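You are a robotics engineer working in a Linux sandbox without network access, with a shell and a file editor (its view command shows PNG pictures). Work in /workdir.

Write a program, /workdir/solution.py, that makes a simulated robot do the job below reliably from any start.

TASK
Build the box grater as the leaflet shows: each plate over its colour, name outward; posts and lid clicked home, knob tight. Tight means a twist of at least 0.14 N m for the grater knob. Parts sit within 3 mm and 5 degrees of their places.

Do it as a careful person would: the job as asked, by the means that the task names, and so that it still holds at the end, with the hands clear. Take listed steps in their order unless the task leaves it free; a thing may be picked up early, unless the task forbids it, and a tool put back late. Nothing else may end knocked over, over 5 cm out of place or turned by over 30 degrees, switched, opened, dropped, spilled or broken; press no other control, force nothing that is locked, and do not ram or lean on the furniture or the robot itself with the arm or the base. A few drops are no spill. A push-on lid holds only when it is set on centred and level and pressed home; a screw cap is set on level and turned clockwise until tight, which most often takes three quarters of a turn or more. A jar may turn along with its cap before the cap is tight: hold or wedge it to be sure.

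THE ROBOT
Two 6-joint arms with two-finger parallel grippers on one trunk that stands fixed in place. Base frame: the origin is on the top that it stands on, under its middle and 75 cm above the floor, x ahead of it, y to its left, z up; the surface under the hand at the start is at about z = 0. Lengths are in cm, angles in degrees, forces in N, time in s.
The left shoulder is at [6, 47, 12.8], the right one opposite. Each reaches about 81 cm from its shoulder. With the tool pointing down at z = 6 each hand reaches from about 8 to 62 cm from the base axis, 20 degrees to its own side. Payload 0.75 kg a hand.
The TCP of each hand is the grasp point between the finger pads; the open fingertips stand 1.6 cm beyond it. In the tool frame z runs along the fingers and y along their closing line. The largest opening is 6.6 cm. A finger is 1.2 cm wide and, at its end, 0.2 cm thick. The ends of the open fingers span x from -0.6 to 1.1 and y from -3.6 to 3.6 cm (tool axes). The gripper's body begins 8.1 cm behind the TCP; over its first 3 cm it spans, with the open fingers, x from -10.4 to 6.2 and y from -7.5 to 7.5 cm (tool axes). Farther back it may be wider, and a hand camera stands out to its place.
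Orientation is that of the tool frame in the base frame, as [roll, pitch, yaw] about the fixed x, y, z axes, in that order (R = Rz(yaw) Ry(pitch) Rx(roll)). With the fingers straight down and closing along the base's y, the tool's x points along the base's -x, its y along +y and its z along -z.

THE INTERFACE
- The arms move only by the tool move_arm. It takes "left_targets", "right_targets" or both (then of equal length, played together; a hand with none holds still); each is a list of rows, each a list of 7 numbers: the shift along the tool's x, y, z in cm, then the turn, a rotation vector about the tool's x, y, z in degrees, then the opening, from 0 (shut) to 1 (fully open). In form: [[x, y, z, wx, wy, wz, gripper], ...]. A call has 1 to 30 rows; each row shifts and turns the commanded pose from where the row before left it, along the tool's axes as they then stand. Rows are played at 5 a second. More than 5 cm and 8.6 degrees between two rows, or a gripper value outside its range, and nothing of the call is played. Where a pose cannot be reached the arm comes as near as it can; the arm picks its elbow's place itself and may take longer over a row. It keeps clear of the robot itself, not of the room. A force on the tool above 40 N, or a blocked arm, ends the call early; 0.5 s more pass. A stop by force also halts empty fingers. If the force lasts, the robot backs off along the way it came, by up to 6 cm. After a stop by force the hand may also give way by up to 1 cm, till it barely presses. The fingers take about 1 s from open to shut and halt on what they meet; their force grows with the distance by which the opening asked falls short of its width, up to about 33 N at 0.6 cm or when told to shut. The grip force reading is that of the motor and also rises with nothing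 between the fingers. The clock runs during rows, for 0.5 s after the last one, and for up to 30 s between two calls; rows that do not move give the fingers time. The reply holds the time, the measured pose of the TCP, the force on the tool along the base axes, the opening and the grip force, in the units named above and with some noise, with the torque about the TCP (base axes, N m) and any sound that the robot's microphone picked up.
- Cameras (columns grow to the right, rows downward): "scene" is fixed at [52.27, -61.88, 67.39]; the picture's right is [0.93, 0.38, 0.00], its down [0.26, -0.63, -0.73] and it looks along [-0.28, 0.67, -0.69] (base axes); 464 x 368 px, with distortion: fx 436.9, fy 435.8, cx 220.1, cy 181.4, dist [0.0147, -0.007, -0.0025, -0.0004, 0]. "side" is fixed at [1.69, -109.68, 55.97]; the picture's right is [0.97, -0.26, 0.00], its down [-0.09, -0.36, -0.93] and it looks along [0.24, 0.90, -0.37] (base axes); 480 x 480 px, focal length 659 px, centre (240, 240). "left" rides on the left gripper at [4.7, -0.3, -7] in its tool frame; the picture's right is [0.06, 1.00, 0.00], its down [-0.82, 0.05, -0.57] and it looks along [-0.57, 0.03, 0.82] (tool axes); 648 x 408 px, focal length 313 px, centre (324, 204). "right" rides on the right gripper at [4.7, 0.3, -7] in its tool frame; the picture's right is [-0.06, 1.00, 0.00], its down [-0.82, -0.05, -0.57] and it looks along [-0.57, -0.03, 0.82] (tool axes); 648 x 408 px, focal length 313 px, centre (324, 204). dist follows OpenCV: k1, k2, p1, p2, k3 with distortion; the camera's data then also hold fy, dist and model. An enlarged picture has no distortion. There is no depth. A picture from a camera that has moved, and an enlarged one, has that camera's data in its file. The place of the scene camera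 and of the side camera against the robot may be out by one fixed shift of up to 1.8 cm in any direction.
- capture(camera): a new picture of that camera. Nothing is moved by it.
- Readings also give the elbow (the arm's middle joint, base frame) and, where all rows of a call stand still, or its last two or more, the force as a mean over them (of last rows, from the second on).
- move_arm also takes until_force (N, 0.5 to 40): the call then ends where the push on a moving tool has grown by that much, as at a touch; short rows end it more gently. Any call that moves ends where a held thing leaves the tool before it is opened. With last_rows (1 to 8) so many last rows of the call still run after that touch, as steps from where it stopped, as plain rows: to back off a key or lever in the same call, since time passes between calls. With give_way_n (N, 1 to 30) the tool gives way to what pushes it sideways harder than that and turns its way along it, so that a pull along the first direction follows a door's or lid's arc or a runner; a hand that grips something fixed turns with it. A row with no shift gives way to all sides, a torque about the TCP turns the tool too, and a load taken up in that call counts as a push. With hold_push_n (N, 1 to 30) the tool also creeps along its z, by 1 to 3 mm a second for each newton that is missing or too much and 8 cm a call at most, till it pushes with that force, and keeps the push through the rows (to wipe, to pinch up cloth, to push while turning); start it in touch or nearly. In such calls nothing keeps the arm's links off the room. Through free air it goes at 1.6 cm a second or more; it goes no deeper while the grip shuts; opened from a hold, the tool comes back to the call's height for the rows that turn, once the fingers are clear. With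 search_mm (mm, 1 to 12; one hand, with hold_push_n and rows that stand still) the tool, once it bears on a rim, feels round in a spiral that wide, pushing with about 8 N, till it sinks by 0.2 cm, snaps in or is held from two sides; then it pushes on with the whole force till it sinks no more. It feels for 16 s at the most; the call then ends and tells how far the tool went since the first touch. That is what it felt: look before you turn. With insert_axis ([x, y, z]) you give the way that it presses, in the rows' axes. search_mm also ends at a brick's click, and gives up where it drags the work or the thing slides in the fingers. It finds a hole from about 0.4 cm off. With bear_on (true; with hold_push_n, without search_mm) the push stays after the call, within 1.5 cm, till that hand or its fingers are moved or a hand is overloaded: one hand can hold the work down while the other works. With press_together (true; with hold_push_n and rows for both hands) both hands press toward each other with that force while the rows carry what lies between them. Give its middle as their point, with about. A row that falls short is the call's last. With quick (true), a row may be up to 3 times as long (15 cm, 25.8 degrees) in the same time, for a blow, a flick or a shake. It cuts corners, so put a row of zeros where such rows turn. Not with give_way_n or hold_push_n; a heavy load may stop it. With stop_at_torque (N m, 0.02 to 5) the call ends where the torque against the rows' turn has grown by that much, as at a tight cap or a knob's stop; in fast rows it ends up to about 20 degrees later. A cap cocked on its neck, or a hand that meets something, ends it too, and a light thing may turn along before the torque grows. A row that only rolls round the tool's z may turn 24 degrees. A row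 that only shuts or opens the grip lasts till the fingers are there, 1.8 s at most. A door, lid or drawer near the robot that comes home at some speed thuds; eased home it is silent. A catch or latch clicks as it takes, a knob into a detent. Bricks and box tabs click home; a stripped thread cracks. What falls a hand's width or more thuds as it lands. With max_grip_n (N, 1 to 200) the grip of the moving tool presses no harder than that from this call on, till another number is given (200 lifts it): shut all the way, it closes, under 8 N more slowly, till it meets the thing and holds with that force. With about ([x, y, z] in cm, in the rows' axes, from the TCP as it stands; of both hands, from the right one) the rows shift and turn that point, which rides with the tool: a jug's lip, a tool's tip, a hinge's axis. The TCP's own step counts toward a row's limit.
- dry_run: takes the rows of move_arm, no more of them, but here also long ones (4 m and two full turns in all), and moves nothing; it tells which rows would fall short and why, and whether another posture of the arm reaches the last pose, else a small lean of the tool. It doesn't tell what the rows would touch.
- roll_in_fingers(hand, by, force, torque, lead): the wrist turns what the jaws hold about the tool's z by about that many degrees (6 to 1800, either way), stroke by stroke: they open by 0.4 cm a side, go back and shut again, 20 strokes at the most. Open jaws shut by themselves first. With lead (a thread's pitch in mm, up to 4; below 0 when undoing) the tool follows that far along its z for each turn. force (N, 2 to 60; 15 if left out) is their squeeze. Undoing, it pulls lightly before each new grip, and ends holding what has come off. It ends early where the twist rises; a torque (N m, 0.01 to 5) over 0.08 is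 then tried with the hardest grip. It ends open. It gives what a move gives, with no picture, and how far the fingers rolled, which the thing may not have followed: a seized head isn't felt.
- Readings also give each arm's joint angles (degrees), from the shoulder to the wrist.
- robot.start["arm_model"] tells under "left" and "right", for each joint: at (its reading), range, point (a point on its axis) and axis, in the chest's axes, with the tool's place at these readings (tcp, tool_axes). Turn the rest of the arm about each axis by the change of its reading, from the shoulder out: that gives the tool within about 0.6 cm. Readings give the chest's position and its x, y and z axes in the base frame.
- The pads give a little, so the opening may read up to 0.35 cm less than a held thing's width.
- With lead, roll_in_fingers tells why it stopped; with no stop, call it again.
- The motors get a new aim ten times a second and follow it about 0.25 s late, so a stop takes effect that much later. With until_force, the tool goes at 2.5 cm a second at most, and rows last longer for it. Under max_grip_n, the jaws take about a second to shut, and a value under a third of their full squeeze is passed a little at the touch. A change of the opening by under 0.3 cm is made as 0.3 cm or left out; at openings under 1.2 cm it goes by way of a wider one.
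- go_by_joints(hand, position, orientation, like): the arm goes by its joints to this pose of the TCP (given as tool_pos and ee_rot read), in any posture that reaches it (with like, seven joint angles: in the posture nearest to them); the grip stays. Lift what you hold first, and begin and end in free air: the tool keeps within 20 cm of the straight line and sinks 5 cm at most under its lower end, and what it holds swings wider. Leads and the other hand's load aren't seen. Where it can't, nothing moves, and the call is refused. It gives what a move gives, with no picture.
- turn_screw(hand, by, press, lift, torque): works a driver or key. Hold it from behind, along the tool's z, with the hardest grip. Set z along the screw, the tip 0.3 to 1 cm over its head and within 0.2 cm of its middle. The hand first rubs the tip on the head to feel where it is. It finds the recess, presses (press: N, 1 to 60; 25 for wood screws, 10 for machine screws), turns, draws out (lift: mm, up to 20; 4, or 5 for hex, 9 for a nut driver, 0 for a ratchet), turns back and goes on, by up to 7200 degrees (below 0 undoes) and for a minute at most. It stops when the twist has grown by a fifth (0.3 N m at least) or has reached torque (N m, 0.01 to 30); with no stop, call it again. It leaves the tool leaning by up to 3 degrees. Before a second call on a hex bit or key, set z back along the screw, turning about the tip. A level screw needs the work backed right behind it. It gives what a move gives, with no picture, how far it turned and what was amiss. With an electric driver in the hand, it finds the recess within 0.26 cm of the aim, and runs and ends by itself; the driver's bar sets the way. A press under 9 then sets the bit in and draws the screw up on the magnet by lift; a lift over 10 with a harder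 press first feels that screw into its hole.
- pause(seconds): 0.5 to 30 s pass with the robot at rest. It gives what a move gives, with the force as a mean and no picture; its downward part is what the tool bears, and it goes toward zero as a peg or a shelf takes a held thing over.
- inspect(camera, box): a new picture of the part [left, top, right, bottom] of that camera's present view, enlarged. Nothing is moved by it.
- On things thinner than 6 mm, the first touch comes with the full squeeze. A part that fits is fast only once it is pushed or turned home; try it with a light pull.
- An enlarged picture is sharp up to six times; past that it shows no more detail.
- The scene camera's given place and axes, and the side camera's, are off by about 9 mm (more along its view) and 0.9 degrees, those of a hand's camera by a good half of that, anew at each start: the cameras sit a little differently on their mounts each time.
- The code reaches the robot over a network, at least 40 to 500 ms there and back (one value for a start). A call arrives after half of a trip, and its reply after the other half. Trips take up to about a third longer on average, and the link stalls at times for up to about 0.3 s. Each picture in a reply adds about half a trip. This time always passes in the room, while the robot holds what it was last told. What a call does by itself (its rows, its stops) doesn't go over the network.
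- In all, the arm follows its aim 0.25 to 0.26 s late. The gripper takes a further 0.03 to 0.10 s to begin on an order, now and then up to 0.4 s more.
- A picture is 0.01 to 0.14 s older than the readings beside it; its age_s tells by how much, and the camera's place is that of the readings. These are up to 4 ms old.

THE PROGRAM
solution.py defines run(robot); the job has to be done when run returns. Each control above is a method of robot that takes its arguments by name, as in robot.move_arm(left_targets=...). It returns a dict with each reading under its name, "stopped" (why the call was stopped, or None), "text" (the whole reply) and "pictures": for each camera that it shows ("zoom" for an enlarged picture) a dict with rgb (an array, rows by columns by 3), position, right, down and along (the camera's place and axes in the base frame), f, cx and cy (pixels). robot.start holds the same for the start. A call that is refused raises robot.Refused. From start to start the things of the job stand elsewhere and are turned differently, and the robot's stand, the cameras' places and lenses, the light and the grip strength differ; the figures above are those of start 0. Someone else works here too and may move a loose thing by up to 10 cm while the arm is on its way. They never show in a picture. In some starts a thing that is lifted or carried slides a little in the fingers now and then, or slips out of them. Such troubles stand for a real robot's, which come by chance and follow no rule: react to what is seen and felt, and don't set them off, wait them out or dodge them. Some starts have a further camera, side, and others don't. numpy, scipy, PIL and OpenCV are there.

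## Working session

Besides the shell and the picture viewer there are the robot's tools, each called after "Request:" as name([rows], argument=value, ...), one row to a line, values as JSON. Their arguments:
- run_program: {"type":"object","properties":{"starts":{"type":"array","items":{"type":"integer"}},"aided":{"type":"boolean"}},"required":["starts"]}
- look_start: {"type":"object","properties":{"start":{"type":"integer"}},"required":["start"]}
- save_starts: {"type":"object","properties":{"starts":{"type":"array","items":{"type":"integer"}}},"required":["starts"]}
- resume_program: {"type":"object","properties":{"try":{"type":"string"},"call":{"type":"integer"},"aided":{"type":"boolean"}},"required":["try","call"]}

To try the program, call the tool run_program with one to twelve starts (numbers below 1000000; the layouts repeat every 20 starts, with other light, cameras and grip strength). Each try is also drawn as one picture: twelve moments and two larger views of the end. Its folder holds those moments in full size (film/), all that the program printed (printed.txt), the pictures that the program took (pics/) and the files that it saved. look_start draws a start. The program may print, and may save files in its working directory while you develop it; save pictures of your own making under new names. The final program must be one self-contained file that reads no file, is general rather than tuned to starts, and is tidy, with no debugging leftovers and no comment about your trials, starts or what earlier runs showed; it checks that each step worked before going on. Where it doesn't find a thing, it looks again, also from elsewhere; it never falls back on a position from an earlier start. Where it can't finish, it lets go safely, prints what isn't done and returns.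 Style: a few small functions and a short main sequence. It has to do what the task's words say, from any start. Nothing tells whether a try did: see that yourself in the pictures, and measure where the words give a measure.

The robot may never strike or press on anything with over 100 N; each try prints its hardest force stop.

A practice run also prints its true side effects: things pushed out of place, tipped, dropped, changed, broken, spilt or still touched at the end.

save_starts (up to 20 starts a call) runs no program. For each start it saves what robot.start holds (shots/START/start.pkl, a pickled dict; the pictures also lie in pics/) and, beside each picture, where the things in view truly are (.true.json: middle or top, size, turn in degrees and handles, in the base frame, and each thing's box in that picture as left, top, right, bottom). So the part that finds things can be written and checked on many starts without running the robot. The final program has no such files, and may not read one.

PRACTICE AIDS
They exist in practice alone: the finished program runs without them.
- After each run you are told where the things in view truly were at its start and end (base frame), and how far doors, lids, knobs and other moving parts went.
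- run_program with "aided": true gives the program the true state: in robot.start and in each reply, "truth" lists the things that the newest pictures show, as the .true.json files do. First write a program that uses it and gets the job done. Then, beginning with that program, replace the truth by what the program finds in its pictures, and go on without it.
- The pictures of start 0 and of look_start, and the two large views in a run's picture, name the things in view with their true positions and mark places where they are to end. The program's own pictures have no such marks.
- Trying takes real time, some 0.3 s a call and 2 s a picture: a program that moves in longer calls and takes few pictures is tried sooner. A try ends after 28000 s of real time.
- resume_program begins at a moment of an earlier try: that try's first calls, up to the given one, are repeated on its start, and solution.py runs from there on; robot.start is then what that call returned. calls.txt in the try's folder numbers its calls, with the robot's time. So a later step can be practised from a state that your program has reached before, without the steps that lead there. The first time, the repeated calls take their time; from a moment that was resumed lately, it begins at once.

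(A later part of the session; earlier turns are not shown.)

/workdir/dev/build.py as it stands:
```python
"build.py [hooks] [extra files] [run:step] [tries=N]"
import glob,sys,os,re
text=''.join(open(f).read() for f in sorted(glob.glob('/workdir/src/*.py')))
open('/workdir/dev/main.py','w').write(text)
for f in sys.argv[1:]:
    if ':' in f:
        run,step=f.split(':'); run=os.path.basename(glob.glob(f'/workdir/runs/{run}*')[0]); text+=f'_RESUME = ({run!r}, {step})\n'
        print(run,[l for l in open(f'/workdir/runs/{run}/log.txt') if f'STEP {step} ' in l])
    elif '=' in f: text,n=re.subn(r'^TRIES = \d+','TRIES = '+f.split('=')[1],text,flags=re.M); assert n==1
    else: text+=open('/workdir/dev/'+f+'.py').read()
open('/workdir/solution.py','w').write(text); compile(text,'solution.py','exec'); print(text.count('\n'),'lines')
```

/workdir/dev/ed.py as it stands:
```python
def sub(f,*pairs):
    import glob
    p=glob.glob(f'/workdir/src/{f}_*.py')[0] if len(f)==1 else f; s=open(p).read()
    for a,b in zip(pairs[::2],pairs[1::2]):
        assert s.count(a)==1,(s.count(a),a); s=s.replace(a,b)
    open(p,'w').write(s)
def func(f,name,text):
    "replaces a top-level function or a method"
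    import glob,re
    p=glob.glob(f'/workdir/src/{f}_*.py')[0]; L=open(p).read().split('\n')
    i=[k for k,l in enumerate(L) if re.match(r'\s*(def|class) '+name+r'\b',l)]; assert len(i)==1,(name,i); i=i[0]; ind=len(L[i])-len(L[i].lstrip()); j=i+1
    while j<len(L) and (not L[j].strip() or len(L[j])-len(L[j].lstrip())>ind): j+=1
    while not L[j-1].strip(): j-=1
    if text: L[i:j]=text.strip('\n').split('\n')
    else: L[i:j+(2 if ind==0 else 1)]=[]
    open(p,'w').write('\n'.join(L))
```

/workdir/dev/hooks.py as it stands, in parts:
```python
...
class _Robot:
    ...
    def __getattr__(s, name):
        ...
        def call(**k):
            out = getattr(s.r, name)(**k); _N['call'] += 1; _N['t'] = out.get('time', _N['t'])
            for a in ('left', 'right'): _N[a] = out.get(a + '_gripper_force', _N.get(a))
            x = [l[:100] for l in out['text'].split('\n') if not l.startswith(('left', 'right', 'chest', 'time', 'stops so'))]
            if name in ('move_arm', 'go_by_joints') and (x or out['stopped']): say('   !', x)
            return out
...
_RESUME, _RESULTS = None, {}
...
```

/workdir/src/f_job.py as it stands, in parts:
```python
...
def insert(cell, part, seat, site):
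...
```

```bash
cd /workdir; for s in 2 3 4 6 13 17 19; do echo "=== $s"; grep -n "TROUBLE\|!" runs/041_start$s/log.txt | grep -v "heard" | cut -c1-200; done; nproc; free -g
```

```text
=== 2
55:[76 141s]    ! ['the left upper arm leant on something, up to 42 N', 'hardest press of base, trunk or arm so far: 39 N', 'stopped in row 7 (left hand): the arm was blocked (upper arm on something o
56:[76 141s] TROUBLE install post Trouble('stopped in row 7 (left hand): the arm was blocked (upper arm on something outside); the commanded pose is now the measured one')
57:[77 142s]    ! ['the left upper arm leant on something, up to 9 N', 'hardest press of base, trunk or arm so far: 39 N']
58:[78 143s]    ! ['hardest press of base, trunk or arm so far: 39 N']
59:[79 145s]    ! ['hardest press of base, trunk or arm so far: 39 N']
61:[80 151s]    ! ['hardest press of base, trunk or arm so far: 39 N']
63:[82 153s]    ! ['hardest press of base, trunk or arm so far: 39 N']
64:[83 155s]    ! ['hardest press of base, trunk or arm so far: 39 N']
65:[84 156s]    ! ['hardest press of base, trunk or arm so far: 39 N']
66:[85 158s]    ! ['hardest press of base, trunk or arm so far: 39 N']
67:[86 159s]    ! ['hardest press of base, trunk or arm so far: 39 N']
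68:[87 160s]    ! ['hardest press of base, trunk or arm so far: 39 N']
69:[88 161s]    ! ['hardest press of base, trunk or arm so far: 39 N']
71:[89 164s]    ! ['hardest press of base, trunk or arm so far: 39 N']
72:[90 170s]    ! ['hardest press of base, trunk or arm so far: 39 N']
73:[91 171s]    ! ['hardest press of base, trunk or arm so far: 39 N']
76:[93 173s]    ! ['hardest press of base, trunk or arm so far: 39 N']
77:[94 178s]    ! ['hardest press of base, trunk or arm so far: 39 N']
79:[96 182s]    ! ['hardest press of base, trunk or arm so far: 39 N']
83:[98 186s]    ! ['hardest press of base, trunk or arm so far: 39 N']
84:[99 188s]    ! ['hardest press of base, trunk or arm so far: 39 N']
85:[100 189s]    ! ['hardest press of base, trunk or arm so far: 39 N']
86:[101 190s]    ! ['hardest press of base, trunk or arm so far: 39 N']
87:[102 195s]    ! ['hardest press of base, trunk or arm so far: 39 N']
89:[103 197s]    ! ['hardest press of base, trunk or arm so far: 39 N']
93:[105 200s]    ! ['hardest press of base, trunk or arm so far: 39 N']
94:[106 201s]    ! ['hardest press of base, trunk or arm so far: 39 N']
95:[107 203s]    ! ['hardest press of base, trunk or arm so far: 39 N']
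99:[109 209s]    ! ['hardest press of base, trunk or arm so far: 39 N']
101:[111 211s]    ! ['hardest press of base, trunk or arm so far: 39 N']
102:[112 212s]    ! ['hardest press of base, trunk or arm so far: 39 N']
103:[113 214s]    ! ['hardest press of base, trunk or arm so far: 39 N']
105:[114 216s]    ! ['hardest press of base, trunk or arm so far: 39 N']
106:[115 222s]    ! ['hardest press of base, trunk or arm so far: 39 N']
109:[117 224s]    ! ['hardest press of base, trunk or arm so far: 39 N']
110:[118 229s]    ! ['hardest press of base, trunk or arm so far: 39 N']
112:[120 233s]    ! ['hardest press of base, trunk or arm so far: 39 N']
116:[122 236s]    ! ['hardest press of base, trunk or arm so far: 39 N']
117:[123 238s]    ! ['hardest press of base, trunk or arm so far: 39 N']
118:[124 242s]    ! ['hardest press of base, trunk or arm so far: 39 N']
120:[125 244s]    ! ['hardest press of base, trunk or arm so far: 39 N']
124:[127 247s]    ! ['hardest press of base, trunk or arm so far: 39 N']
125:[128 248s]    ! ['hardest press of base, trunk or arm so far: 39 N']
126:[129 250s]    ! ['hardest press of base, trunk or arm so far: 39 N']
130:[131 258s]    ! ['hardest press of base, trunk or arm so far: 39 N']
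132:[133 259s]    ! ['hardest press of base, trunk or arm so far: 39 N']
133:[134 261s]    ! ['hardest press of base, trunk or arm so far: 39 N']
134:[135 262s]    ! ['hardest press of base, trunk or arm so far: 39 N']
136:[136 264s]    ! ['hardest press of base, trunk or arm so far: 39 N']
137:[137 269s]    ! ['hardest press of base, trunk or arm so far: 39 N']
140:[139 271s]    ! ['hardest press of base, trunk or arm so far: 39 N']
141:[140 275s]    ! ['hardest press of base, trunk or arm so far: 39 N']
143:[142 279s]    ! ['hardest press of base, trunk or arm so far: 39 N']
147:[144 283s]    ! ['hardest press of base, trunk or arm so far: 39 N']
148:[145 285s]    ! ['hardest press of base, trunk or arm so far: 39 N']
149:[146 286s]    ! ['hardest press of base, trunk or arm so far: 39 N']
150:[147 291s]    ! ['hardest press of base, trunk or arm so far: 39 N']
152:[148 292s]    ! ['hardest press of base, trunk or arm so far: 39 N']
154:[149 294s]    ! ['hardest press of base, trunk or arm so far: 39 N']
158:[151 297s]    ! ['hardest press of base, trunk or arm so far: 39 N']
159:[152 298s]    ! ['hardest press of base, trunk or arm so far: 39 N']
160:[153 300s]    ! ['hardest press of base, trunk or arm so far: 39 N']
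164:[155 306s]    ! ['hardest press of base, trunk or arm so far: 39 N']
166:[157 308s]    ! ['hardest press of base, trunk or arm so far: 39 N']
167:[158 309s]    ! ['hardest press of base, trunk or arm so far: 39 N']
168:[159 310s]    ! ['hardest press of base, trunk or arm so far: 39 N']
170:[160 313s]    ! ['hardest press of base, trunk or arm so far: 39 N']
171:[161 315s]    ! ['hardest press of base, trunk or arm so far: 39 N']
174:[163 317s]    ! ['hardest press of base, trunk or arm so far: 39 N']
175:[164 322s]    ! ['hardest press of base, trunk or arm so far: 39 N']
177:[166 328s]    ! ['hardest press of base, trunk or arm so far: 39 N']
181:[168 331s]    ! ['hardest press of base, trunk or arm so far: 39 N']
182:[169 333s]    ! ['hardest press of base, trunk or arm so far: 39 N']
183:[170 334s]    ! ['hardest press of base, trunk or arm so far: 39 N']
184:[171 336s]    ! ['hardest press of base, trunk or arm so far: 39 N']
185:[172 340s]    ! ['hardest press of base, trunk or arm so far: 39 N']
187:[173 342s]    ! ['hardest press of base, trunk or arm so far: 39 N']
191:[175 345s]    ! ['hardest press of base, trunk or arm so far: 39 N']
192:[176 346s]    ! ['hardest press of base, trunk or arm so far: 39 N']
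193:[177 348s]    ! ['hardest press of base, trunk or arm so far: 39 N']
196:[179 353s]    ! ['hardest press of base, trunk or arm so far: 39 N']
198:[180 358s]    ! ['hardest press of base, trunk or arm so far: 39 N']
200:[182 360s]    ! ['hardest press of base, trunk or arm so far: 39 N']
201:[183 362s]    ! ['hardest press of base, trunk or arm so far: 39 N']
202:[184 363s]    ! ['hardest press of base, trunk or arm so far: 39 N']
204:[185 366s]    ! ['hardest press of base, trunk or arm so far: 39 N']
205:[186 372s]    ! ['hardest press of base, trunk or arm so far: 39 N']
206:[187 375s]    ! ['hardest press of base, trunk or arm so far: 39 N']
209:[189 377s]    ! ['hardest press of base, trunk or arm so far: 39 N']
210:[190 381s]    ! ['hardest press of base, trunk or arm so far: 39 N']
212:[192 387s]    ! ['hardest press of base, trunk or arm so far: 39 N']
216:[194 391s]    ! ['hardest press of base, trunk or arm so far: 39 N']
217:[195 392s]    ! ['hardest press of base, trunk or arm so far: 39 N']
218:[196 394s]    ! ['hardest press of base, trunk or arm so far: 39 N']
219:[197 395s]    ! ['hardest press of base, trunk or arm so far: 39 N']
220:[198 396s]    ! ['hardest press of base, trunk or arm so far: 39 N']
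221:[199 398s]    ! ['hardest press of base, trunk or arm so far: 39 N']
222:[200 399s]    ! ['hardest press of base, trunk or arm so far: 39 N']
223:[201 400s]    ! ['hardest press of base, trunk or arm so far: 39 N']
225:[202 402s]    ! ['hardest press of base, trunk or arm so far: 39 N']
227:[203 404s]    ! ['hardest press of base, trunk or arm so far: 39 N']
229:[204 407s]    ! ['hardest press of base, trunk or arm so far: 39 N']
231:[205 409s]    ! ['hardest press of base, trunk or arm so far: 39 N']
233:[206 410s]    ! ['hardest press of base, trunk or arm so far: 39 N']
234:[207 412s]    ! ['hardest press of base, trunk or arm so far: 39 N']
235:[208 414s]    ! ['hardest press of base, trunk or arm so far: 39 N']
239:[210 421s]    ! ['hardest press of base, trunk or arm so far: 39 N']
240:[211 423s]    ! ['hardest press of base, trunk or arm so far: 39 N']
242:[213 425s]    ! ['hardest press of base, trunk or arm so far: 39 N']
243:[214 426s]    ! ['hardest press of base, trunk or arm so far: 39 N']
244:[215 428s]    ! ['hardest press of base, trunk or arm so far: 39 N']
246:[216 430s]    ! ['hardest press of base, trunk or arm so far: 39 N']
247:[217 436s]    ! ['hardest press of base, trunk or arm so far: 39 N']
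250:[219 437s]    ! ['hardest press of base, trunk or arm so far: 39 N']
251:[220 442s]    ! ['hardest press of base, trunk or arm so far: 39 N']
253:[222 446s]    ! ['hardest press of base, trunk or arm so far: 39 N']
257:[224 451s]    ! ['hardest press of base, trunk or arm so far: 39 N']
258:[225 452s]    ! ['hardest press of base, trunk or arm so far: 39 N']
259:[226 454s]    ! ['hardest press of base, trunk or arm so far: 39 N']
260:[227 455s]    ! ['hardest press of base, trunk or arm so far: 39 N']
261:[228 456s]    ! ['hardest press of base, trunk or arm so far: 39 N']
263:[229 458s]    ! ['hardest press of base, trunk or arm so far: 39 N']
265:[230 460s]    ! ['hardest press of base, trunk or arm so far: 39 N']
267:[231 463s]    ! ['hardest press of base, trunk or arm so far: 39 N']
269:[232 465s]    ! ['hardest press of base, trunk or arm so far: 39 N']
271:[233 466s]    ! ['hardest press of base, trunk or arm so far: 39 N']
272:[234 468s]    ! ['hardest press of base, trunk or arm so far: 39 N']
273:[235 470s]    ! ['hardest press of base, trunk or arm so far: 39 N']
277:[237 475s]    ! ['hardest press of base, trunk or arm so far: 39 N']
279:[239 476s]    ! ['hardest press of base, trunk or arm so far: 39 N']
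280:[240 478s]    ! ['hardest press of base, trunk or arm so far: 39 N']
281:[241 479s]    ! ['hardest press of base, trunk or arm so far: 39 N']
283:[242 482s]    ! ['hardest press of base, trunk or arm so far: 39 N']
284:[243 487s]    ! ['hardest press of base, trunk or arm so far: 39 N']
287:[245 489s]    ! ['hardest press of base, trunk or arm so far: 39 N']
288:[246 494s]    ! ['hardest press of base, trunk or arm so far: 39 N']
290:[248 498s]    ! ['hardest press of base, trunk or arm so far: 39 N']
294:[250 502s]    ! ['hardest press of base, trunk or arm so far: 39 N']
295:[251 503s]    ! ['hardest press of base, trunk or arm so far: 39 N']
296:[252 505s]    ! ['hardest press of base, trunk or arm so far: 39 N']
297:[253 506s]    ! ['hardest press of base, trunk or arm so far: 39 N']
299:[254 508s]    ! ['hardest press of base, trunk or arm so far: 39 N']
301:[255 510s]    ! ['hardest press of base, trunk or arm so far: 39 N']
303:[256 513s]    ! ['hardest press of base, trunk or arm so far: 39 N']
305:[257 515s]    ! ['hardest press of base, trunk or arm so far: 39 N']
307:[258 516s]    ! ['hardest press of base, trunk or arm so far: 39 N']
308:[259 518s]    ! ['hardest press of base, trunk or arm so far: 39 N']
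309:[260 520s]    ! ['hardest press of base, trunk or arm so far: 39 N']
313:[262 526s]    ! ['hardest press of base, trunk or arm so far: 39 N']
315:[264 528s]    ! ['hardest press of base, trunk or arm so far: 39 N']
316:[265 529s]    ! ['hardest press of base, trunk or arm so far: 39 N']
317:[266 530s]    ! ['hardest press of base, trunk or arm so far: 39 N']
319:[267 533s]    ! ['hardest press of base, trunk or arm so far: 39 N']
320:[268 537s]    ! ['hardest press of base, trunk or arm so far: 39 N']
323:[270 539s]    ! ['hardest press of base, trunk or arm so far: 39 N']
324:[271 544s]    ! ['hardest press of base, trunk or arm so far: 39 N']
326:[273 548s]    ! ['hardest press of base, trunk or arm so far: 39 N']
330:[275 552s]    ! ['hardest press of base, trunk or arm so far: 39 N']
331:[276 554s]    ! ['hardest press of base, trunk or arm so far: 39 N']
332:[277 555s]    ! ['hardest press of base, trunk or arm so far: 39 N']
333:[278 556s]    ! ['hardest press of base, trunk or arm so far: 39 N']
334:[279 558s]    ! ['hardest press of base, trunk or arm so far: 39 N']
336:[280 560s]    ! ['hardest press of base, trunk or arm so far: 39 N']
338:[281 562s]    ! ['hardest press of base, trunk or arm so far: 39 N']
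340:[282 564s]    ! ['hardest press of base, trunk or arm so far: 39 N']
342:[283 566s]    ! ['hardest press of base, trunk or arm so far: 39 N']
344:[284 568s]    ! ['hardest press of base, trunk or arm so far: 39 N']
345:[285 569s]    ! ['hardest press of base, trunk or arm so far: 39 N']
346:[286 571s]    ! ['hardest press of base, trunk or arm so far: 39 N']
349:[288 575s]    ! ['hardest press of base, trunk or arm so far: 39 N']
351:[289 582s]    ! ['hardest press of base, trunk or arm so far: 39 N']
352:[290 583s]    ! ['hardest press of base, trunk or arm so far: 39 N']
354:[292 585s]    ! ['hardest press of base, trunk or arm so far: 39 N']
355:[293 587s]    ! ['hardest press of base, trunk or arm so far: 39 N']
356:[294 588s]    ! ['hardest press of base, trunk or arm so far: 39 N']
358:[295 590s]    ! ['hardest press of base, trunk or arm so far: 39 N']
359:[296 596s]    ! ['hardest press of base, trunk or arm so far: 39 N']
360:[297 598s]    ! ['hardest press of base, trunk or arm so far: 39 N']
363:[299 600s]    ! ['hardest press of base, trunk or arm so far: 39 N']
364:[300 604s]    ! ['hardest press of base, trunk or arm so far: 39 N']
366:[302 607s]    ! ['hardest press of base, trunk or arm so far: 39 N']
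370:[304 611s]    ! ['hardest press of base, trunk or arm so far: 39 N']
371:[305 612s]    ! ['hardest press of base, trunk or arm so far: 39 N']
372:[306 614s]    ! ['hardest press of base, trunk or arm so far: 39 N']
373:[307 616s]    ! ['hardest press of base, trunk or arm so far: 39 N']
374:[308 617s]    ! ['hardest press of base, trunk or arm so far: 39 N']
375:[309 618s]    ! ['hardest press of base, trunk or arm so far: 39 N']
376:[310 620s]    ! ['hardest press of base, trunk or arm so far: 39 N']
377:[311 621s]    ! ['hardest press of base, trunk or arm so far: 39 N']
378:[312 622s]    ! ['hardest press of base, trunk or arm so far: 39 N']
379:[313 624s]    ! ['hardest press of base, trunk or arm so far: 39 N']
381:[314 626s]    ! ['hardest press of base, trunk or arm so far: 39 N']
385:[316 629s]    ! ['hardest press of base, trunk or arm so far: 39 N']
386:[317 630s]    ! ['hardest press of base, trunk or arm so far: 39 N']
387:[318 632s]    ! ['hardest press of base, trunk or arm so far: 39 N']
390:[319 632s] TROUBLE install knob Trouble('no hand can take the knob')
391:[320 636s]    ! ['hardest press of base, trunk or arm so far: 39 N']
393:[321 636s] TROUBLE install knob Trouble('no hand can take the knob')
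394:[322 638s]    ! ['hardest press of base, trunk or arm so far: 39 N']
396:[323 638s] TROUBLE install knob Trouble('no hand can take the knob')
397:[324 640s]    ! ['hardest press of base, trunk or arm so far: 39 N']
399:[325 640s] TROUBLE install knob Trouble('no hand can take the knob')
400:[326 642s]    ! ['hardest press of base, trunk or arm so far: 39 N']
402:[327 642s] TROUBLE install knob Trouble('no hand can take the knob')
403:[328 645s]    ! ['hardest press of base, trunk or arm so far: 39 N']
=== 3
179:[274 604s]    ! ['stopped in row 6 (left hand): the held thing left the tool; the commanded pose is now the measured o']
180:[274 604s] TROUBLE install lid Trouble('stopped in row 6 (left hand): the held thing left the tool; the commanded pose is now the measured one')
231:[394 868s]    ! ['stopped in row 14 (right hand): the torque grew by the amount asked; the commanded pose is now the m']
=== 4
164:[242 511s] TROUBLE install red plate Trouble('the red plate is not where it was')
175:[264 530s] TROUBLE install red plate Trouble('the red plate is not to be found')
186:[287 552s] TROUBLE install red plate Trouble('the red plate is not to be found')
197:[310 573s] TROUBLE install red plate Trouble('the red plate is not to be found')
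208:[334 596s] TROUBLE install red plate Trouble('the red plate is not to be found')
=== 6
130:[197 452s] TROUBLE install blue plate Trouble('the blue plate is not where it was')
145:[230 515s] TROUBLE install blue plate Trouble('the blue plate is not to be found')
160:[265 579s] TROUBLE install blue plate Trouble('the blue plate is not to be found')
171:[290 603s] TROUBLE install blue plate Trouble('the blue plate is not to be found')
182:[316 627s] TROUBLE install blue plate Trouble('the blue plate is not to be found')
=== 13
65:[86 209s] TROUBLE install post Trouble('out of reach')
66:[87 210s] TROUBLE in recover Trouble('out of reach')
67:[88 211s] TROUBLE in recover Trouble('out of reach')
68:[89 212s] TROUBLE in recover Trouble('out of reach')
69:[90 213s] TROUBLE in recover Trouble('out of reach')
=== 17
40:[53 127s] TROUBLE survey  Trouble('the knob is not to be found')
53:[75 177s] TROUBLE survey  Trouble('the knob is not to be found')
66:[97 227s] TROUBLE survey  Trouble('the knob is not to be found')
79:[119 275s] TROUBLE survey  Trouble('the knob is not to be found')
92:[141 324s] TROUBLE survey  Trouble('the knob is not to be found')
=== 19
175:[286 587s] TROUBLE install red plate Trouble('the red plate does not go in')
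236:[427 879s]    ! ['stopped in row 15 (right hand): the torque grew by the amount asked; the commanded pose is now the m']
2
               total        used        free      shared  buff/cache   available
Mem:               3           0           3           0           0           3
Swap:              0           0           0
```

```bash
cd /workdir; sed -i "s/'chest', 'time', 'stops so'/'chest', 'time', 'stops so', 'hardest press'/" dev/hooks.py; cat > dev/lg <<'E'
#!/bin/bash
# lg run from to
grep -v "hardest press of base, trunk or arm so far: [0-9]* N'\]$" /workdir/runs/$1*/log.txt | awk -v a=$2 -v b=$3 '{n=substr($1,2)+0; if(n>=a&&n<=b)print}' | sed 's/  */ /g' | cut -c1-${4:-190}
E
chmod +x dev/lg; dev/lg 041_start0 104 194; echo; dev/lg 041_start2 60 90
```

```text
[104 220s] fit confirm post [33] [-0.2 -0.6 0.26 -2.04 0.3 -1.09] 1.0 51 at [ 34.81 -16.69 1.54]
[104 220s] STEP 6 install post
[104 220s] take post left z [ 0.02 -0.82 -0.57] x [-0.02 0.57 -0.82]
[106 226s] fit confirm post [34] [-0.2 0. 0.19 1.23 0.28 -4.39] 1.0 70 at [43.04 6.55 0.99]
[110 233s] gap 1.71 grip 33.2
[113 239s] fit measure post [35] [ 0.04 0.43 0. -0.97 -0.54 -0. ] 0.85 20 at [26.18 -6.85 6.22]
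[113 239s] fit measure post [35] [ 0.13 -1.06 0.04 -20.02 -1.25 -0.01] 1.0 19 at [26.3 -8.33 6.26]
[116 247s] fit watch grater [36] [-0.09 0.17 -0.03 0.01 -0.03 0.57] 0.98 121 at [ 30.38 -11.55 -0.03]
[118 251s] fit watch grater [37] [-0.04 0.17 -0.03 0.03 -0.03 0.56] 0.99 67 at [ 30.43 -11.55 -0.03]
[118 251s] fit align post [36, 37] [ 0.04 -0.27 -0.39 -4.68 0.09 0.54] 0.98 44 at [25.86 -7.84 4.37]
[118 251s] fit align post [36, 37] [ 0.04 -0.27 -0.38 -4.8 0.14 1.07] 0.98 44 at [25.85 -7.85 4.38]
[128 272s] guide -3.0 [-0.06 -1.33 2.21]
[128 272s] TROUBLE install post Trouble('the post does not go in')
[130 274s] fit measure post [38] [-0.02 0.07 0.04 1.76 0.51 -0.08] 0.95 20 at [25.06 -8.18 4.64]
[130 274s] fit measure post [38] [-0.05 0.5 0.21 7.78 0.96 -0.39] 1.0 20 at [25.01 -7.75 4.8 ]
[133 281s] fit watch grater [39] [ 0. -0.01 -0.01 0.07 -0.05 0.06] 0.99 119 at [ 30.38 -11.57 -0.01]
[135 286s] fit watch grater [40] [ 0.1 -0. -0.02 0.02 -0.05 -0.07] 1.0 60 at [ 30.48 -11.56 -0.02]
[135 286s] fit align post [39, 40] [-0.05 0.44 0.36 4.74 0.07 0.23] 1.0 44 at [24.8 -7.24 4.47]
[135 286s] fit align post [39, 40] [-0.06 0.45 0.35 4.91 0.09 0.62] 1.0 44 at [24.8 -7.23 4.45]
[145 307s] guide -3.0 [-0.71 -1.26 1.72]
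[145 307s] TROUBLE install post Trouble('the post does not go in')
[147 309s] fit measure post [41] [-0.01 0.06 0.03 1.91 0.7 -0.11] 0.95 20 at [25.2 -7.58 3.64]
[147 309s] fit measure post [41] [-0.05 0.48 0.24 10.52 1.47 -0.58] 1.0 20 at [25.15 -7.15 3.84]
[150 316s] fit watch grater [42] [-0. -0.01 -0.02 0.01 -0.03 -0.05] 1.0 120 at [ 30.38 -11.57 -0.02]
[152 321s] fit watch grater [43] [ 0.11 0.01 -0.02 0.02 -0.02 -0.15] 1.0 61 at [ 30.49 -11.56 -0.02]
[152 321s] fit align post [42, 43] [-0.08 0.75 -0.41 6.82 -0.85 -0.01] 0.96 53 at [25.22 -6.61 3.23]
[152 321s] fit align post [42, 43] [-0.07 0.62 0.86 9.59 0.39 0.64] 1.0 46 at [25.23 -6.74 4.5 ]
[162 342s] guide -3.0 [-0.02 -0.31 0.9 ]
[162 342s] TROUBLE install post Trouble('the post does not go in')
[164 344s] fit measure post [44] [ 0.13 -0.03 0.01 -0.2 -0.07 -0.14] 0.94 16 at [26.1 -7.2 3.66]
[164 344s] fit measure post [44] [ 0.07 0.97 0.41 16.05 0.76 -0.9 ] 1.0 22 at [26.01 -6.21 4.06]
[167 349s] fit watch grater [45] [-0.01 0.01 0.04 0.08 -0.09 -0.09] 1.0 73 at [ 30.36 -11.56 0.04]
[169 353s] fit watch grater [46] [ 0.08 0.02 -0.05 0.05 -0.01 -0.1 ] 0.97 69 at [ 30.46 -11.55 -0.05]
[169 353s] fit align post [45, 46] [-0.06 0.84 0.26 5.75 0.47 0.41] 0.88 25 at [25.89 -5.86 3.59]
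[169 353s] fit align post [45, 46] [ 0.13 1.07 1.55 9.12 -0.07 -0.02] 0.94 18 at [26.07 -5.64 4.88]
[177 370s] guide -3.0 [ 0.03 -0.48 0.83]
[177 370s] TROUBLE install post Trouble('the post does not go in')
[179 372s] fit measure post [47] [ 0.01 -0.24 0.01 0.21 0.26 -0.06] 0.88 16 at [25.77 -7.85 4.07]
[179 372s] fit measure post [47] [ 0.02 0.66 0.23 16.23 -0.01 -0.13] 1.0 20 at [25.75 -6.95 4.3 ]
[182 379s] fit watch grater [48] [ 0.04 0.07 -0.01 0.09 -0.09 -0.06] 1.0 69 at [ 30.4 -11.49 -0.01]
[184 384s] fit watch grater [49] [ 0.1 -0. -0.03 0.01 -0.04 -0.08] 1.0 70 at [ 30.46 -11.56 -0.03]
[184 384s] fit align post [48, 49] [-0.02 0.78 0.04 4.02 -0.02 -0.15] 1.0 63 at [25.96 -6.05 3.37]
[184 384s] fit align post [48, 49] [-0.01 0.74 0.07 4.13 -0.26 1.46] 1.0 62 at [25.98 -6.09 3.39]
[188 396s] guide -3.0 [ 0.1 0.1 -0.02]
[189 397s] guide -10.0 [0.12 0.04 0.27]
[190 399s] ! ['heard: snap']
[190 399s] guide -16.0 [ 0.16 -0.02 0.17]
[194 404s] fit confirm post [50] [-0.1 -0.57 0.07 -0.7 0.59 0.85] 1.0 56 at [25.88 -7.68 1.54]
[194 404s] STEP 7 install post
[194 404s] take post left z [ 0.02 -0.82 -0.57] x [-0.02 0.57 -0.82]

[70 133s] fit confirm base [26] [ 0.14 0.02 -0.03 -0.03 -0.08 0.23] 1.0 92 at [27.44 -8.02 -0.03]
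[70 133s] STEP 4 install post
[71 136s] take post left z [ 0. -0.77 -0.64] x [-0. 0.64 -0.77]
[74 138s] fit confirm post [27] [-0.13 -0.02 -0. -0.5 -0.07 -1.86] 1.0 43 at [38.42 22.06 0.8 ]
[76 141s] ! ['the left upper arm leant on something, up to 42 N', 'hardest press of base, trunk or arm so far: 39 N', 'stopped in row 7 (left hand): the arm was blocked (upper arm on somethi
[76 141s] TROUBLE install post Trouble('stopped in row 7 (left hand): the arm was blocked (upper arm on something outside); the commanded pose is now the measured one')
[79 145s] take post left z [-0.02 -0.77 -0.64] x [ 0.02 0.64 -0.77]
[81 151s] fit confirm post [28] [ 0.02 0.01 0.04 1.76 0.18 -0.48] 1.0 45 at [38.44 22.07 0.84]
[88 161s] gap 1.72 grip 33.0
```

```bash
cd /workdir; python3 dev/off.py 3 041_start0:34 35 35r 36 37 38 39 40 | tail; sed -n 70,80p runs/041_start2/calls.txt | cut -c1-600; ls runs/041_start2/film
```

```text
70 132.9 s inspect
71 136.3 s move_arm
72 137.2 s move_arm
73 138.2 s move_arm
74 138.3 s capture
75 139.2 s move_arm
76 141.1 s move_arm
77 142.3 s move_arm
78 143.1 s go_by_joints
79 145.1 s move_arm
80 151.1 s move_arm
00_0s.png
01_25s.png
02_53s.png
03_91s.png
04_116s.png
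05_151s.png
06_195s.png
07_248s.png
08_309s.png
09_430s.png
10_530s.png
11_645s.png
```

View /workdir/dev/m1.png

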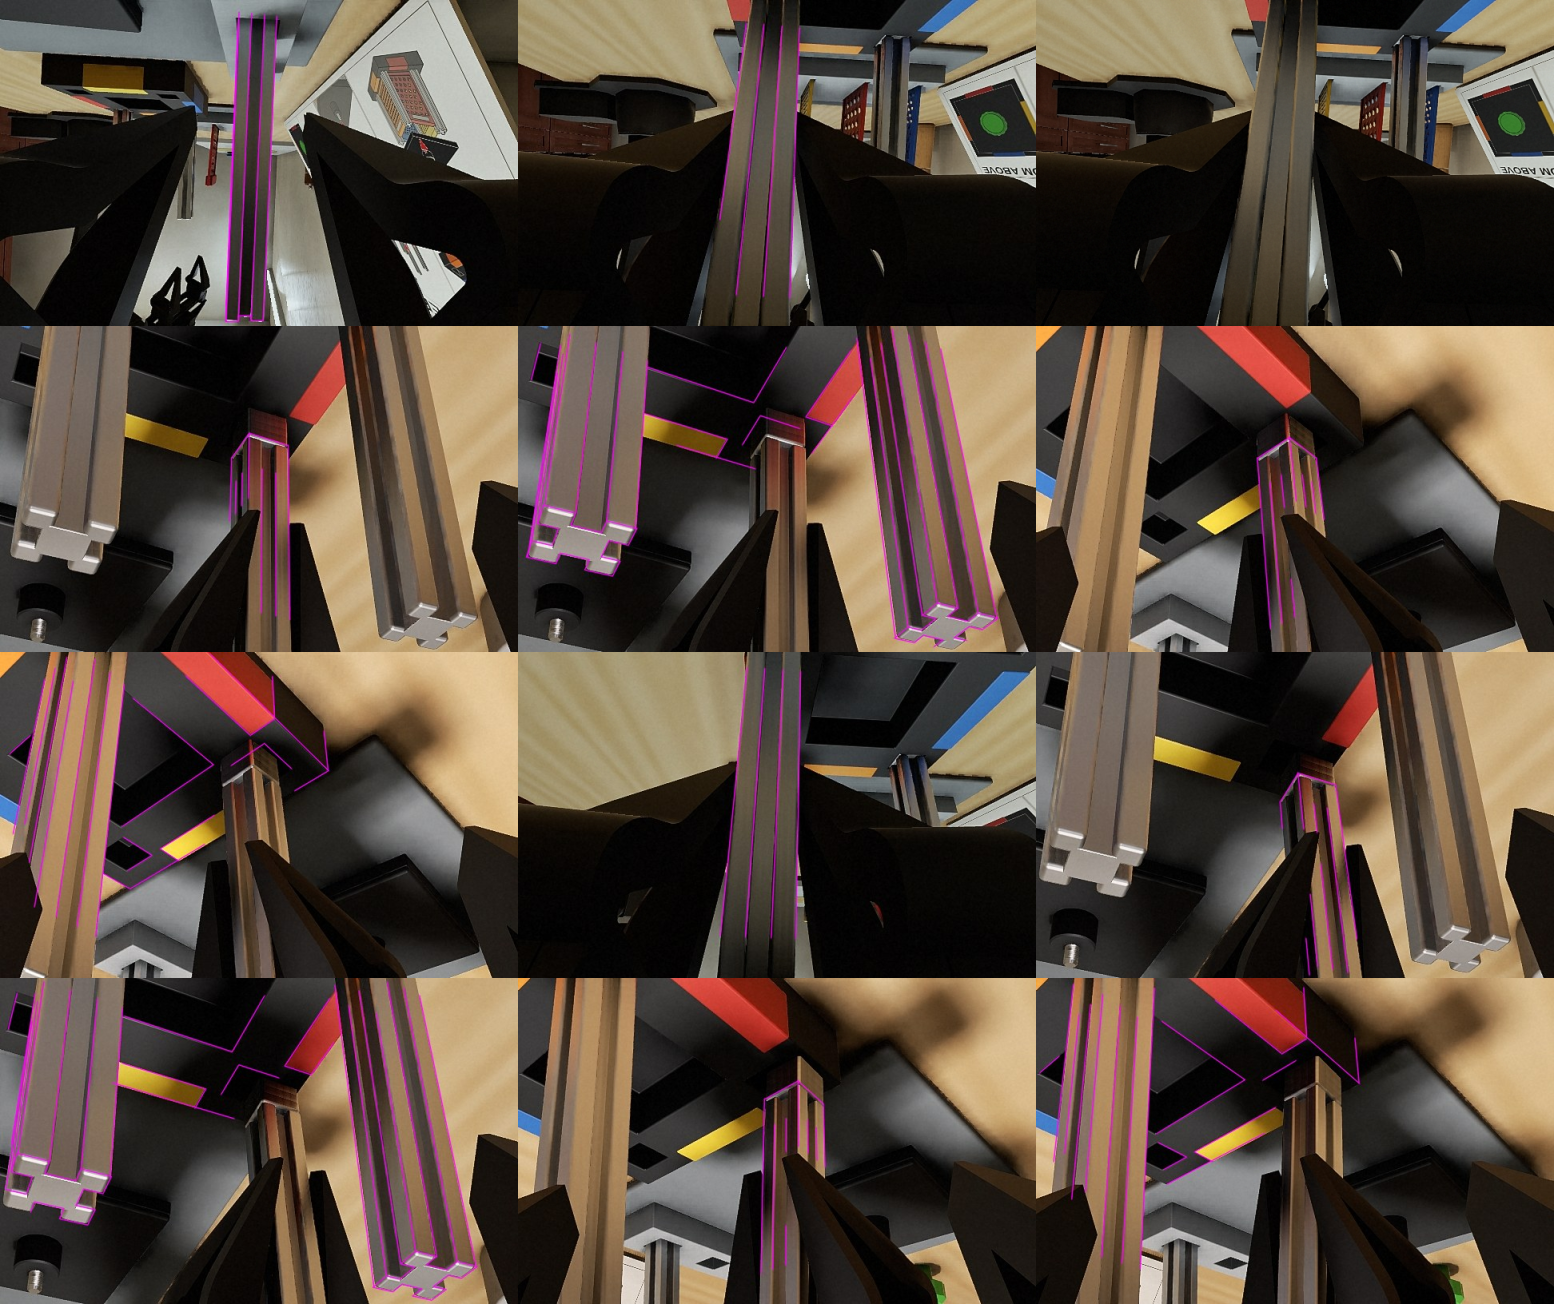

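```bash
cd /workdir; dev/lg 041_start6 185 232; echo; dev/lg 041_start4 238 265; echo; dev/lg 041_start3 262 300;  echo; dev/lg 041_start3 30 60 | grep -B1 name
```

```text
[189 430s] push [ 17.8 -9.64 -0.41 -0.84 -4.09 -56.84] 0.0 z 16.19
[190 433s] push [ 17.32 -9.71 0.33 -0.15 -3.92 -56.98] -0.0 z 15.23
[191 437s] push [ 17.68 -10.01 -0.65 -0.33 -2.73 -57.65] -0.0 z 9.75
[192 441s] push [ 17.76 -11.21 -0.79 -0.48 -2.54 -58.15] -0.0 z 3.61
[193 444s] push [ 17.66 -11.01 -0.96 -0.52 -2.61 -57.94] -2.0 z 1.84
[197 452s] fit confirm plate [51] [ 0. 0. -0. 0. 0. 0.] 0 0 at [ 55.33 -17.25 1.84]
[197 452s] TROUBLE install blue plate Trouble('the blue plate is not where it was')
[200 460s] fit confirm plate [52] [-0.96 -0.04 -0.35 1.2 0.78 2.06] 0.55 40 at [ 54.78 -16.5 1.45]
[202 465s] find blue plate 53 [ 55.33 -17.25 0. ] (array([ 49.56, -31.14, 1.28, 1.83, 9.6 , 150.8 ]), np.float32(0.82)) 0.9
[204 471s] fit confirm plate [54] [ 0.36 -0.22 0.37 0.26 -0.33 -1.61] 0.33 49 at [ 49.37 -30.74 1.62]
[206 476s] find blue plate 55 [ 37.33 -17.25 0. ] (array([ 49.31, -25.31, 0.75, 4.17, -0.46, 153.23]), np.float32(0.43)) 0.9
[208 478s] fit confirm plate [56] [ 0.48 -0.81 -0.01 -0.56 -1.71 1.73] 0.59 59 at [ 49.25 -24.38 0.77]
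[210 479s] find blue plate 57 [ 73.33 -17.25 0. ] None 0.9
[213 484s] find blue plate 58 [55.33 0.75 0. ] None 0.8
[216 489s] find blue plate 59 [ 55.33 -35.25 0. ] (array([ 51.87, -25.99, 0.58, 2.66, 2.73, 162.87]), np.float32(0.45)) 0.9
[218 492s] fit confirm plate [60] [-0.38 0.12 0.26 1.53 2.25 -0.36] 0.56 62 at [ 52.21 -26.21 0.83]
[221 494s] find blue plate 61 [42.61 -4.53 0. ] None 0.8
[223 497s] find blue plate 62 [68.06 -4.53 0. ] None 0.5
[226 504s] find blue plate 63 [ 42.61 -29.98 0. ] (array([ 48.3 , -27.08, 0.81, -2.66, 0.84, 151.86]), np.float32(0.46)) 0.9
[228 510s] fit confirm plate [64] [ 1.33 -1.18 0.44 -0.49 1.22 -0.07] 0.33 55 at [ 47.67 -25.41 1.2 ]
[230 515s] find blue plate 65 [ 68.06 -29.98 0. ] None 0.8
[230 515s] TROUBLE install blue plate Trouble('the blue plate is not to be found')
[232 522s] fit confirm plate [66] [ 1.01 -1.39 -0.48 -2.02 -0.52 -2.16] 0.29 51 at [ 48.08 -25.38 0.29]

[240 510s] fit confirm plate [60] [-0.4 0.24 0.08 0.25 0.82 -0.25] 0.94 17 at [31.3 -1.99 3.17]
[240 510s] STEP 11 install red plate
[240 510s] take red plate right z [ 0.09 0.21 -0.97] x [ 0. -0.98 -0.21]
[242 511s] fit confirm plate [61] [0. 0. 0. 0. 0. 0.] 0 0 at [ 38.61 -25.7 0.23]
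[242 511s] TROUBLE install red plate Trouble('the red plate is not where it was')
[244 513s] fit confirm plate [62] [0. 0. 0. 0. 0. 0.] 0 0 at [ 38.61 -25.7 0.23]
[246 514s] find red plate 63 [ 38.61 -25.7 0. ] None 0.6
[248 516s] find red plate 64 [ 20.61 -25.7 0. ] None 0.4
[250 518s] find red plate 65 [ 56.61 -25.7 0. ] None 0.6
[252 519s] find red plate 66 [38.61 -7.7 0. ] None 0.6
[255 522s] find red plate 67 [ 38.61 -43.7 0. ] None 0.5
[257 524s] find red plate 68 [ 25.88 -12.97 0. ] None 0.4
[259 526s] find red plate 69 [ 51.34 -12.97 0. ] None 0.7
[261 528s] find red plate 70 [ 25.88 -38.43 0. ] None 0.4
[264 530s] find red plate 71 [ 51.34 -38.43 0. ] None 0.6
[264 530s] TROUBLE install red plate Trouble('the red plate is not to be found')

[264 580s] fit confirm plate [63] [0.08 0.26 0.12 0.91 0.19 0.05] 1.0 17 at [26.46 -7.23 3.23]
[264 580s] STEP 12 install lid
[265 584s] take lid left z [-0.69 -0.18 -0.7 ] x [ 0.68 0.19 -0.71]
[267 591s] fit confirm lid [64] [-0.3 0.18 0.27 -0.09 -0.59 0.39] 0.88 66 at [29.29 10.57 0.8 ]
[272 599s] gap 2.47 grip 31.2
[274 604s] ! ['stopped in row 6 (left hand): the held thing left the tool; the commanded pose is now the measured o']
[274 604s] TROUBLE install lid Trouble('stopped in row 6 (left hand): the held thing left the tool; the commanded pose is now the measured one')
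[279 615s] fit confirm lid [65] [-1.14 -1.21 0.66 1.32 -2.57 -3.25] 0.35 91 at [30.67 7.38 15.81]
[281 618s] find lid 66 [31.81 8.59 0. ] (array([30.8 , 9.3 , 0.77, -0.86, 0.94, 6.21]), np.float32(0.98)) 0.9
[283 622s] fit confirm lid [67] [ 0.07 -0.26 -0.15 1.13 -0.53 0.31] 0.92 79 at [30.89 9.05 0.63]
[283 622s] take lid left z [-0.66 -0.26 -0.7 ] x [ 0.65 0.26 -0.71]
[285 628s] fit confirm lid [68] [-0.24 0.21 0.15 -0.25 -0.77 0.07] 0.91 66 at [30.64 9.23 0.78]
[288 634s] gap 2.45 grip 30.8
[291 642s] fit measure lid [69] [ 0.01 -0.06 -0.6 -0.02 0.32 -0.2 ] 0.7 57 at [30.91 -7.01 19.5 ]
[291 642s] fit measure lid [69] [-0.1 -0.1 -0.82 -1.46 4.53 -0.46] 0.88 58 at [30.96 -7.12 19.28]
[294 649s] fit watch grater [70] [ 0.03 0.13 -0.08 0.15 -0.08 0.49] 0.9 69 at [31. -6.9 -0.08]
[296 653s] fit watch grater [71] [ 0.07 0.1 -0.23 -0.1 -0.13 0.31] 0.95 132 at [31.04 -6.93 -0.23]
[296 653s] fit align lid [70, 71] [ 0.14 -0.05 -0. -0.31 -0.78 4.09] 0.94 138 at [31.11 -6.94 18.27]
[296 653s] fit align lid [70, 71] [ 0.14 -0.05 -0. -0.29 -0.82 4.19] 0.94 138 at [31.11 -6.94 18.27]
[299 660s] push [-0.05 -0.04 0.21 -0.08 0.36 -0.32] 0.0 z 16.81
[300 661s] guide -10.0 [ 0.03 -0.02 0.3 ]

[45 98s] fit confirm plate [20] [-0.98 -0.14 -0.07 0.24 3.73 1.48] 0.94 50 at [ 46. -25.91 0.85]
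[45 98s] name 1.0 [np.float32(0.07), np.float32(0.69)]
--
[47 102s] fit confirm plate [21] [ 0.04 -0.19 -0.07 -0.22 -0.3 0.48] 0.98 50 at [ 34.52 -25.43 0.63]
[47 102s] name 1.0 [np.float32(0.2), np.float32(0.83)]
--
[49 106s] fit confirm plate [22] [-0.34 -0.31 0.67 0.87 0.02 1.66] 0.85 53 at [ 40.37 -25.58 1.77]
[49 106s] name 1.0 [np.float32(0.68), np.float32(0.67)]
--
[51 110s] fit confirm plate [23] [ 0.68 0.46 0.25 2.22 -2.46 -1.67] 1.0 51 at [ 28.09 -25.82 0.81]
[51 110s] name 1.0 [np.float32(0.2), np.float32(0.78)]
```

View /workdir/runs/041_start2/film/05_151s.png

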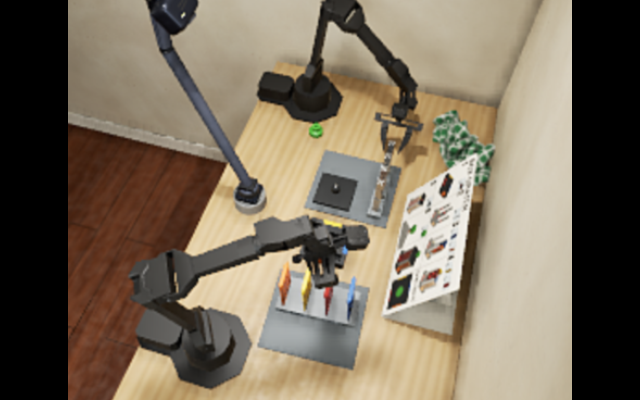

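```bash
cd /workdir; dev/lg 041_start6 165 190; echo; dev/lg 041_start4 225 242;  dev/lg 041_start4 30 60 | grep -i "red\|plate"; python3 dev/off.py 3 041_start3:22 22r 041_start4:61r 62r 63r 68r
```

```text
[165 355s] fit confirm plate [47] [ 0.27 -0.19 0.15 -0.61 -0.75 0.05] 0.96 28 at [ 44.21 -23.86 0.88]
[169 362s] gap 1.09 grip 22.8
[173 367s] fit measure plate [48] [ 0.05 0.2 -0.08 0.65 0.45 0.13] 1.0 34 at [ 45.56 -31.08 20.69]
[173 367s] fit measure plate [48] [-0.12 0.08 -0.05 -0.09 1.23 0.37] 0.94 34 at [ 45.67 -30.9 20.71]
[177 378s] fit watch grater [49] [-0.26 -0.15 -0.02 0.1 0.15 -0.41] 1.0 190 at [32.74 -7.16 -0.02]
[179 382s] fit watch grater [50] [-0.04 -0.33 -0.03 -0.11 -0.02 -0.33] 0.99 93 at [32.97 -7.33 -0.03]
[179 382s] fit align plate [49, 50] [-0.07 0.35 0.04 -0.35 0.11 0.23] 1.0 13 at [ 55.36 -17.19 18.65]
[179 382s] fit align plate [49, 50] [-0.05 0.34 0.03 -0.66 0.17 0.44] 1.0 13 at [ 55.37 -17.21 18.65]
[189 430s] push [ 17.8 -9.64 -0.41 -0.84 -4.09 -56.84] 0.0 z 16.19
[190 433s] push [ 17.32 -9.71 0.33 -0.15 -3.92 -56.98] -0.0 z 15.23

[225 482s] fit watch grater [58] [ 0. 0.01 -0.03 -0.12 -0.26 0.36] 0.97 190 at [31.98 -6.35 -0.03]
[227 487s] fit watch grater [59] [-0.01 0.1 0.04 0.1 -0.12 0.3 ] 0.99 172 at [31.96 -6.26 0.04]
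[227 487s] fit align plate [58, 59] [ 0.39 -0.09 -0.01 -0.33 -1.22 0.46] 1.0 39 at [31.47 -1.57 18.32]
[227 487s] fit align plate [58, 59] [ 0.41 -0.09 0.01 -0.36 -1.64 0.51] 1.0 39 at [31.47 -1.55 18.33]
[232 496s] push [ 0.11 -0.02 -0.08 -0.06 -0.21 -0.27] 0.0 z 16.52
[233 498s] push [ 0.19 0.01 0.01 -0.11 -0.31 0.38] -0.0 z 14.91
[234 501s] push [ 0.21 -0.07 0.05 -0.14 -0.14 -0.07] -0.0 z 10.45
[235 503s] push [ 0.18 -0.07 -0.02 -0.22 -0.04 0.04] -0.0 z 4.38
[236 505s] push [ 0.31 -0.09 0.29 -0.42 -0.43 0.39] -2.0 z 3.09
[240 510s] fit confirm plate [60] [-0.4 0.24 0.08 0.25 0.82 -0.25] 0.94 17 at [31.3 -1.99 3.17]
[240 510s] STEP 11 install red plate
[240 510s] take red plate right z [ 0.09 0.21 -0.97] x [ 0. -0.98 -0.21]
[242 511s] fit confirm plate [61] [0. 0. 0. 0. 0. 0.] 0 0 at [ 38.61 -25.7 0.23]
[242 511s] TROUBLE install red plate Trouble('the red plate is not where it was')
[43 89s] find blue plate 19 [ 33.59 -24.02 0. ] (array([ 44.78, -26.65, 0.28, -7.48, -0.82, 177.91]), np.float32(0.9)) 0.9
[45 93s] fit confirm plate [20] [ 0.71 -0.07 0.25 -0.21 -1.07 -0.56] 0.98 50 at [ 44.06 -26.56 0.46]
[45 93s] find yellow plate 19 [ 33.59 -24.02 0. ] (array([ 32.52, -25.86, 0.65, -8.68, -1.98, 177.93]), np.float32(0.37)) 0.9
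[47 97s] fit confirm plate [21] [ 0.14 -0.24 -0.24 -0.25 -0.77 0.24] 0.98 50 at [ 32.42 -25.61 0.41]
[47 97s] find red plate 19 [ 33.59 -24.02 0. ] (array([ 38.65, -26.3 , 0.51, -8.4 , -0.89, 177.3 ]), np.float32(0.96)) 0.8
[49 101s] fit confirm plate [22] [ 0.09 -0.6 -0.28 -1.59 -0.53 1.53] 0.98 50 at [ 38.61 -25.7 0.23]
[49 101s] find orange plate 19 [ 33.59 -24.02 0. ] (array([ 26.18, -25.57, 0.66, -6.62, -1.76, 177.38]), np.float32(0.41)) 0.8
[51 104s] fit confirm plate [23] [ 0.34 0.19 0.05 1.26 -1.27 -0.84] 0.94 51 at [ 25.83 -25.74 0.68]
```

View /workdir/dev/m1.png

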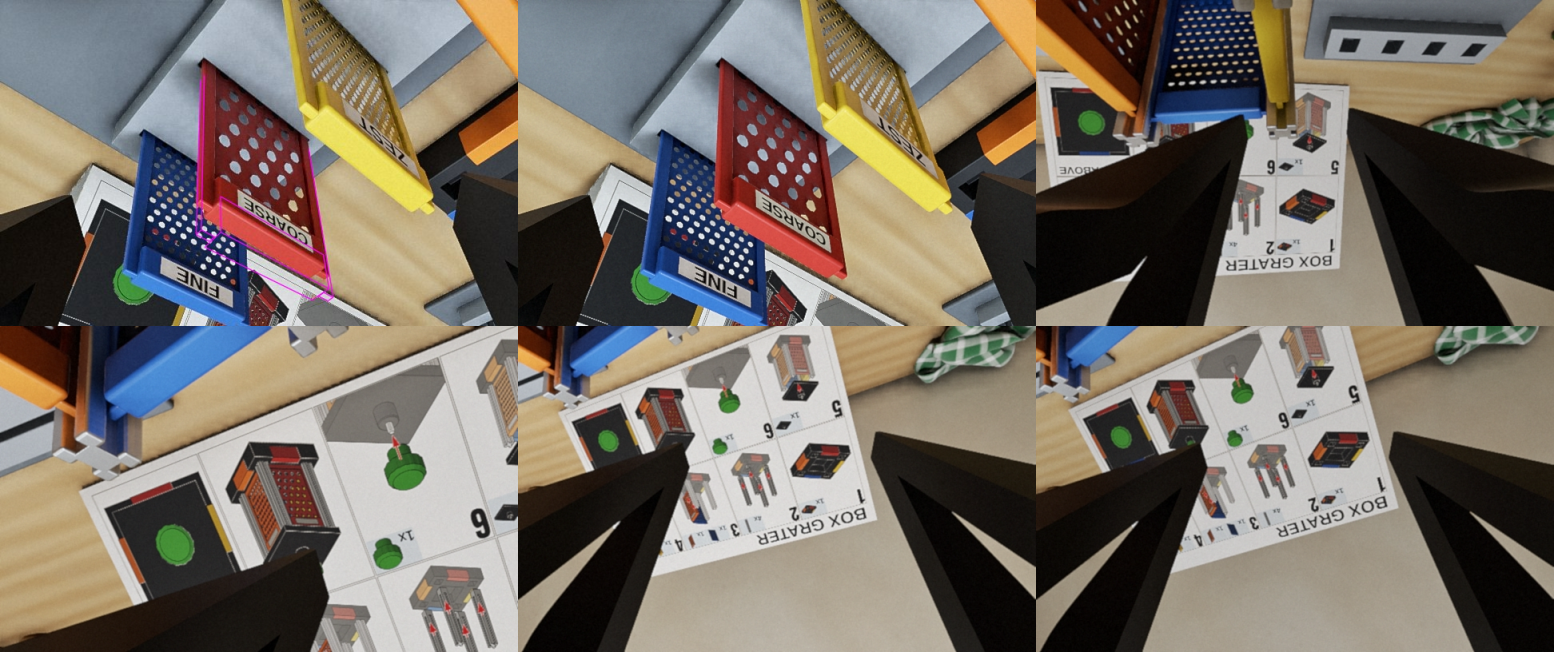

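Request:
look_start(start=2)

```text
time: 0.0
left_tool_pos: [33.24, 11.85, 22.1]
left_ee_rot: [179.0, -0.8, 179.7]
left_force: [0.1, -0.1, -0.2]
left_torque: [-0.04, -0.02, 0.02]
left_opening: 6.59
left_gripper_force: 0.0
left_joint angles: [52.2, 18.3, 0.0, 66.6, 0.1, 96.4, 51.9]
left_elbow: [15.2, 35.11, 39.41]
right_tool_pos: [31.86, -15.1, 22.18]
right_ee_rot: [-179.0, -0.8, -179.6]
right_force: [0.1, -0.5, 0.1]
right_torque: [0.0, 0.0, 0.01]
right_opening: 6.59
right_gripper_force: 0.0
right_joint angles: [51.0, 10.9, 0.0, 77.2, 0.0, 93.2, 50.6]
right_elbow: [13.31, -38.0, 41.09]
chest position: [0.0, -0.01, 12.8]
chest axes: [[1.0, 0.0004, 0.0], [-0.0004, 1.0, 0.0], [0.0, 0.0, 1.0]]
pictures: runs/042_start2/pics/000_scene.png, runs/042_start2/pics/000_right.png, runs/042_start2/pics/000_left.png, runs/042_start2/pics/000_side.png
```

```bash
cd /workdir; python3 - <<'E'
import sys; sys.path.insert(0,'dev')
from ed import *
sub('dev/hooks.py',"x = [l[:100] for l in out['text'].split('\\n') if not l.startswith(('left', 'right', 'chest', 'time', 'stops so', 'hardest press'))]",
"x = [l[:260] for l in out['text'].split('\\n') if not l.startswith(('left_', 'right_', 'chest', 'time', 'stops so', 'hardest press'))]")
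import cv2,numpy as np
a=cv2.imread('runs/042_start2/pics/000_scene.png'); b=cv2.imread('runs/042_start2/pics/000_side.png')
print(a.shape,b.shape)
cv2.imwrite('dev/m1.png',np.hstack([cv2.resize(a,(int(a.shape[1]*720/a.shape[0]),720)),cv2.resize(b,(int(b.shape[1]*720/b.shape[0]),720))]))
E
cat > dev/stop.py <<'E'
_att2 = attempt
_LAST = [None]
def attempt(cell, step, *args):
    if _RESUME and _N['step'] >= _RESUME[1]: raise SystemExit_()
    return _att2(cell, step, *args)
class SystemExit_(Trouble): pass
E
python3 dev/build.py hooks stop 041_start4:11 tries=1
```

```text
(368, 464, 3) (480, 480, 3)
041_start4 ['[240 510s] STEP 11 install red plate\n']
1328 lines
```

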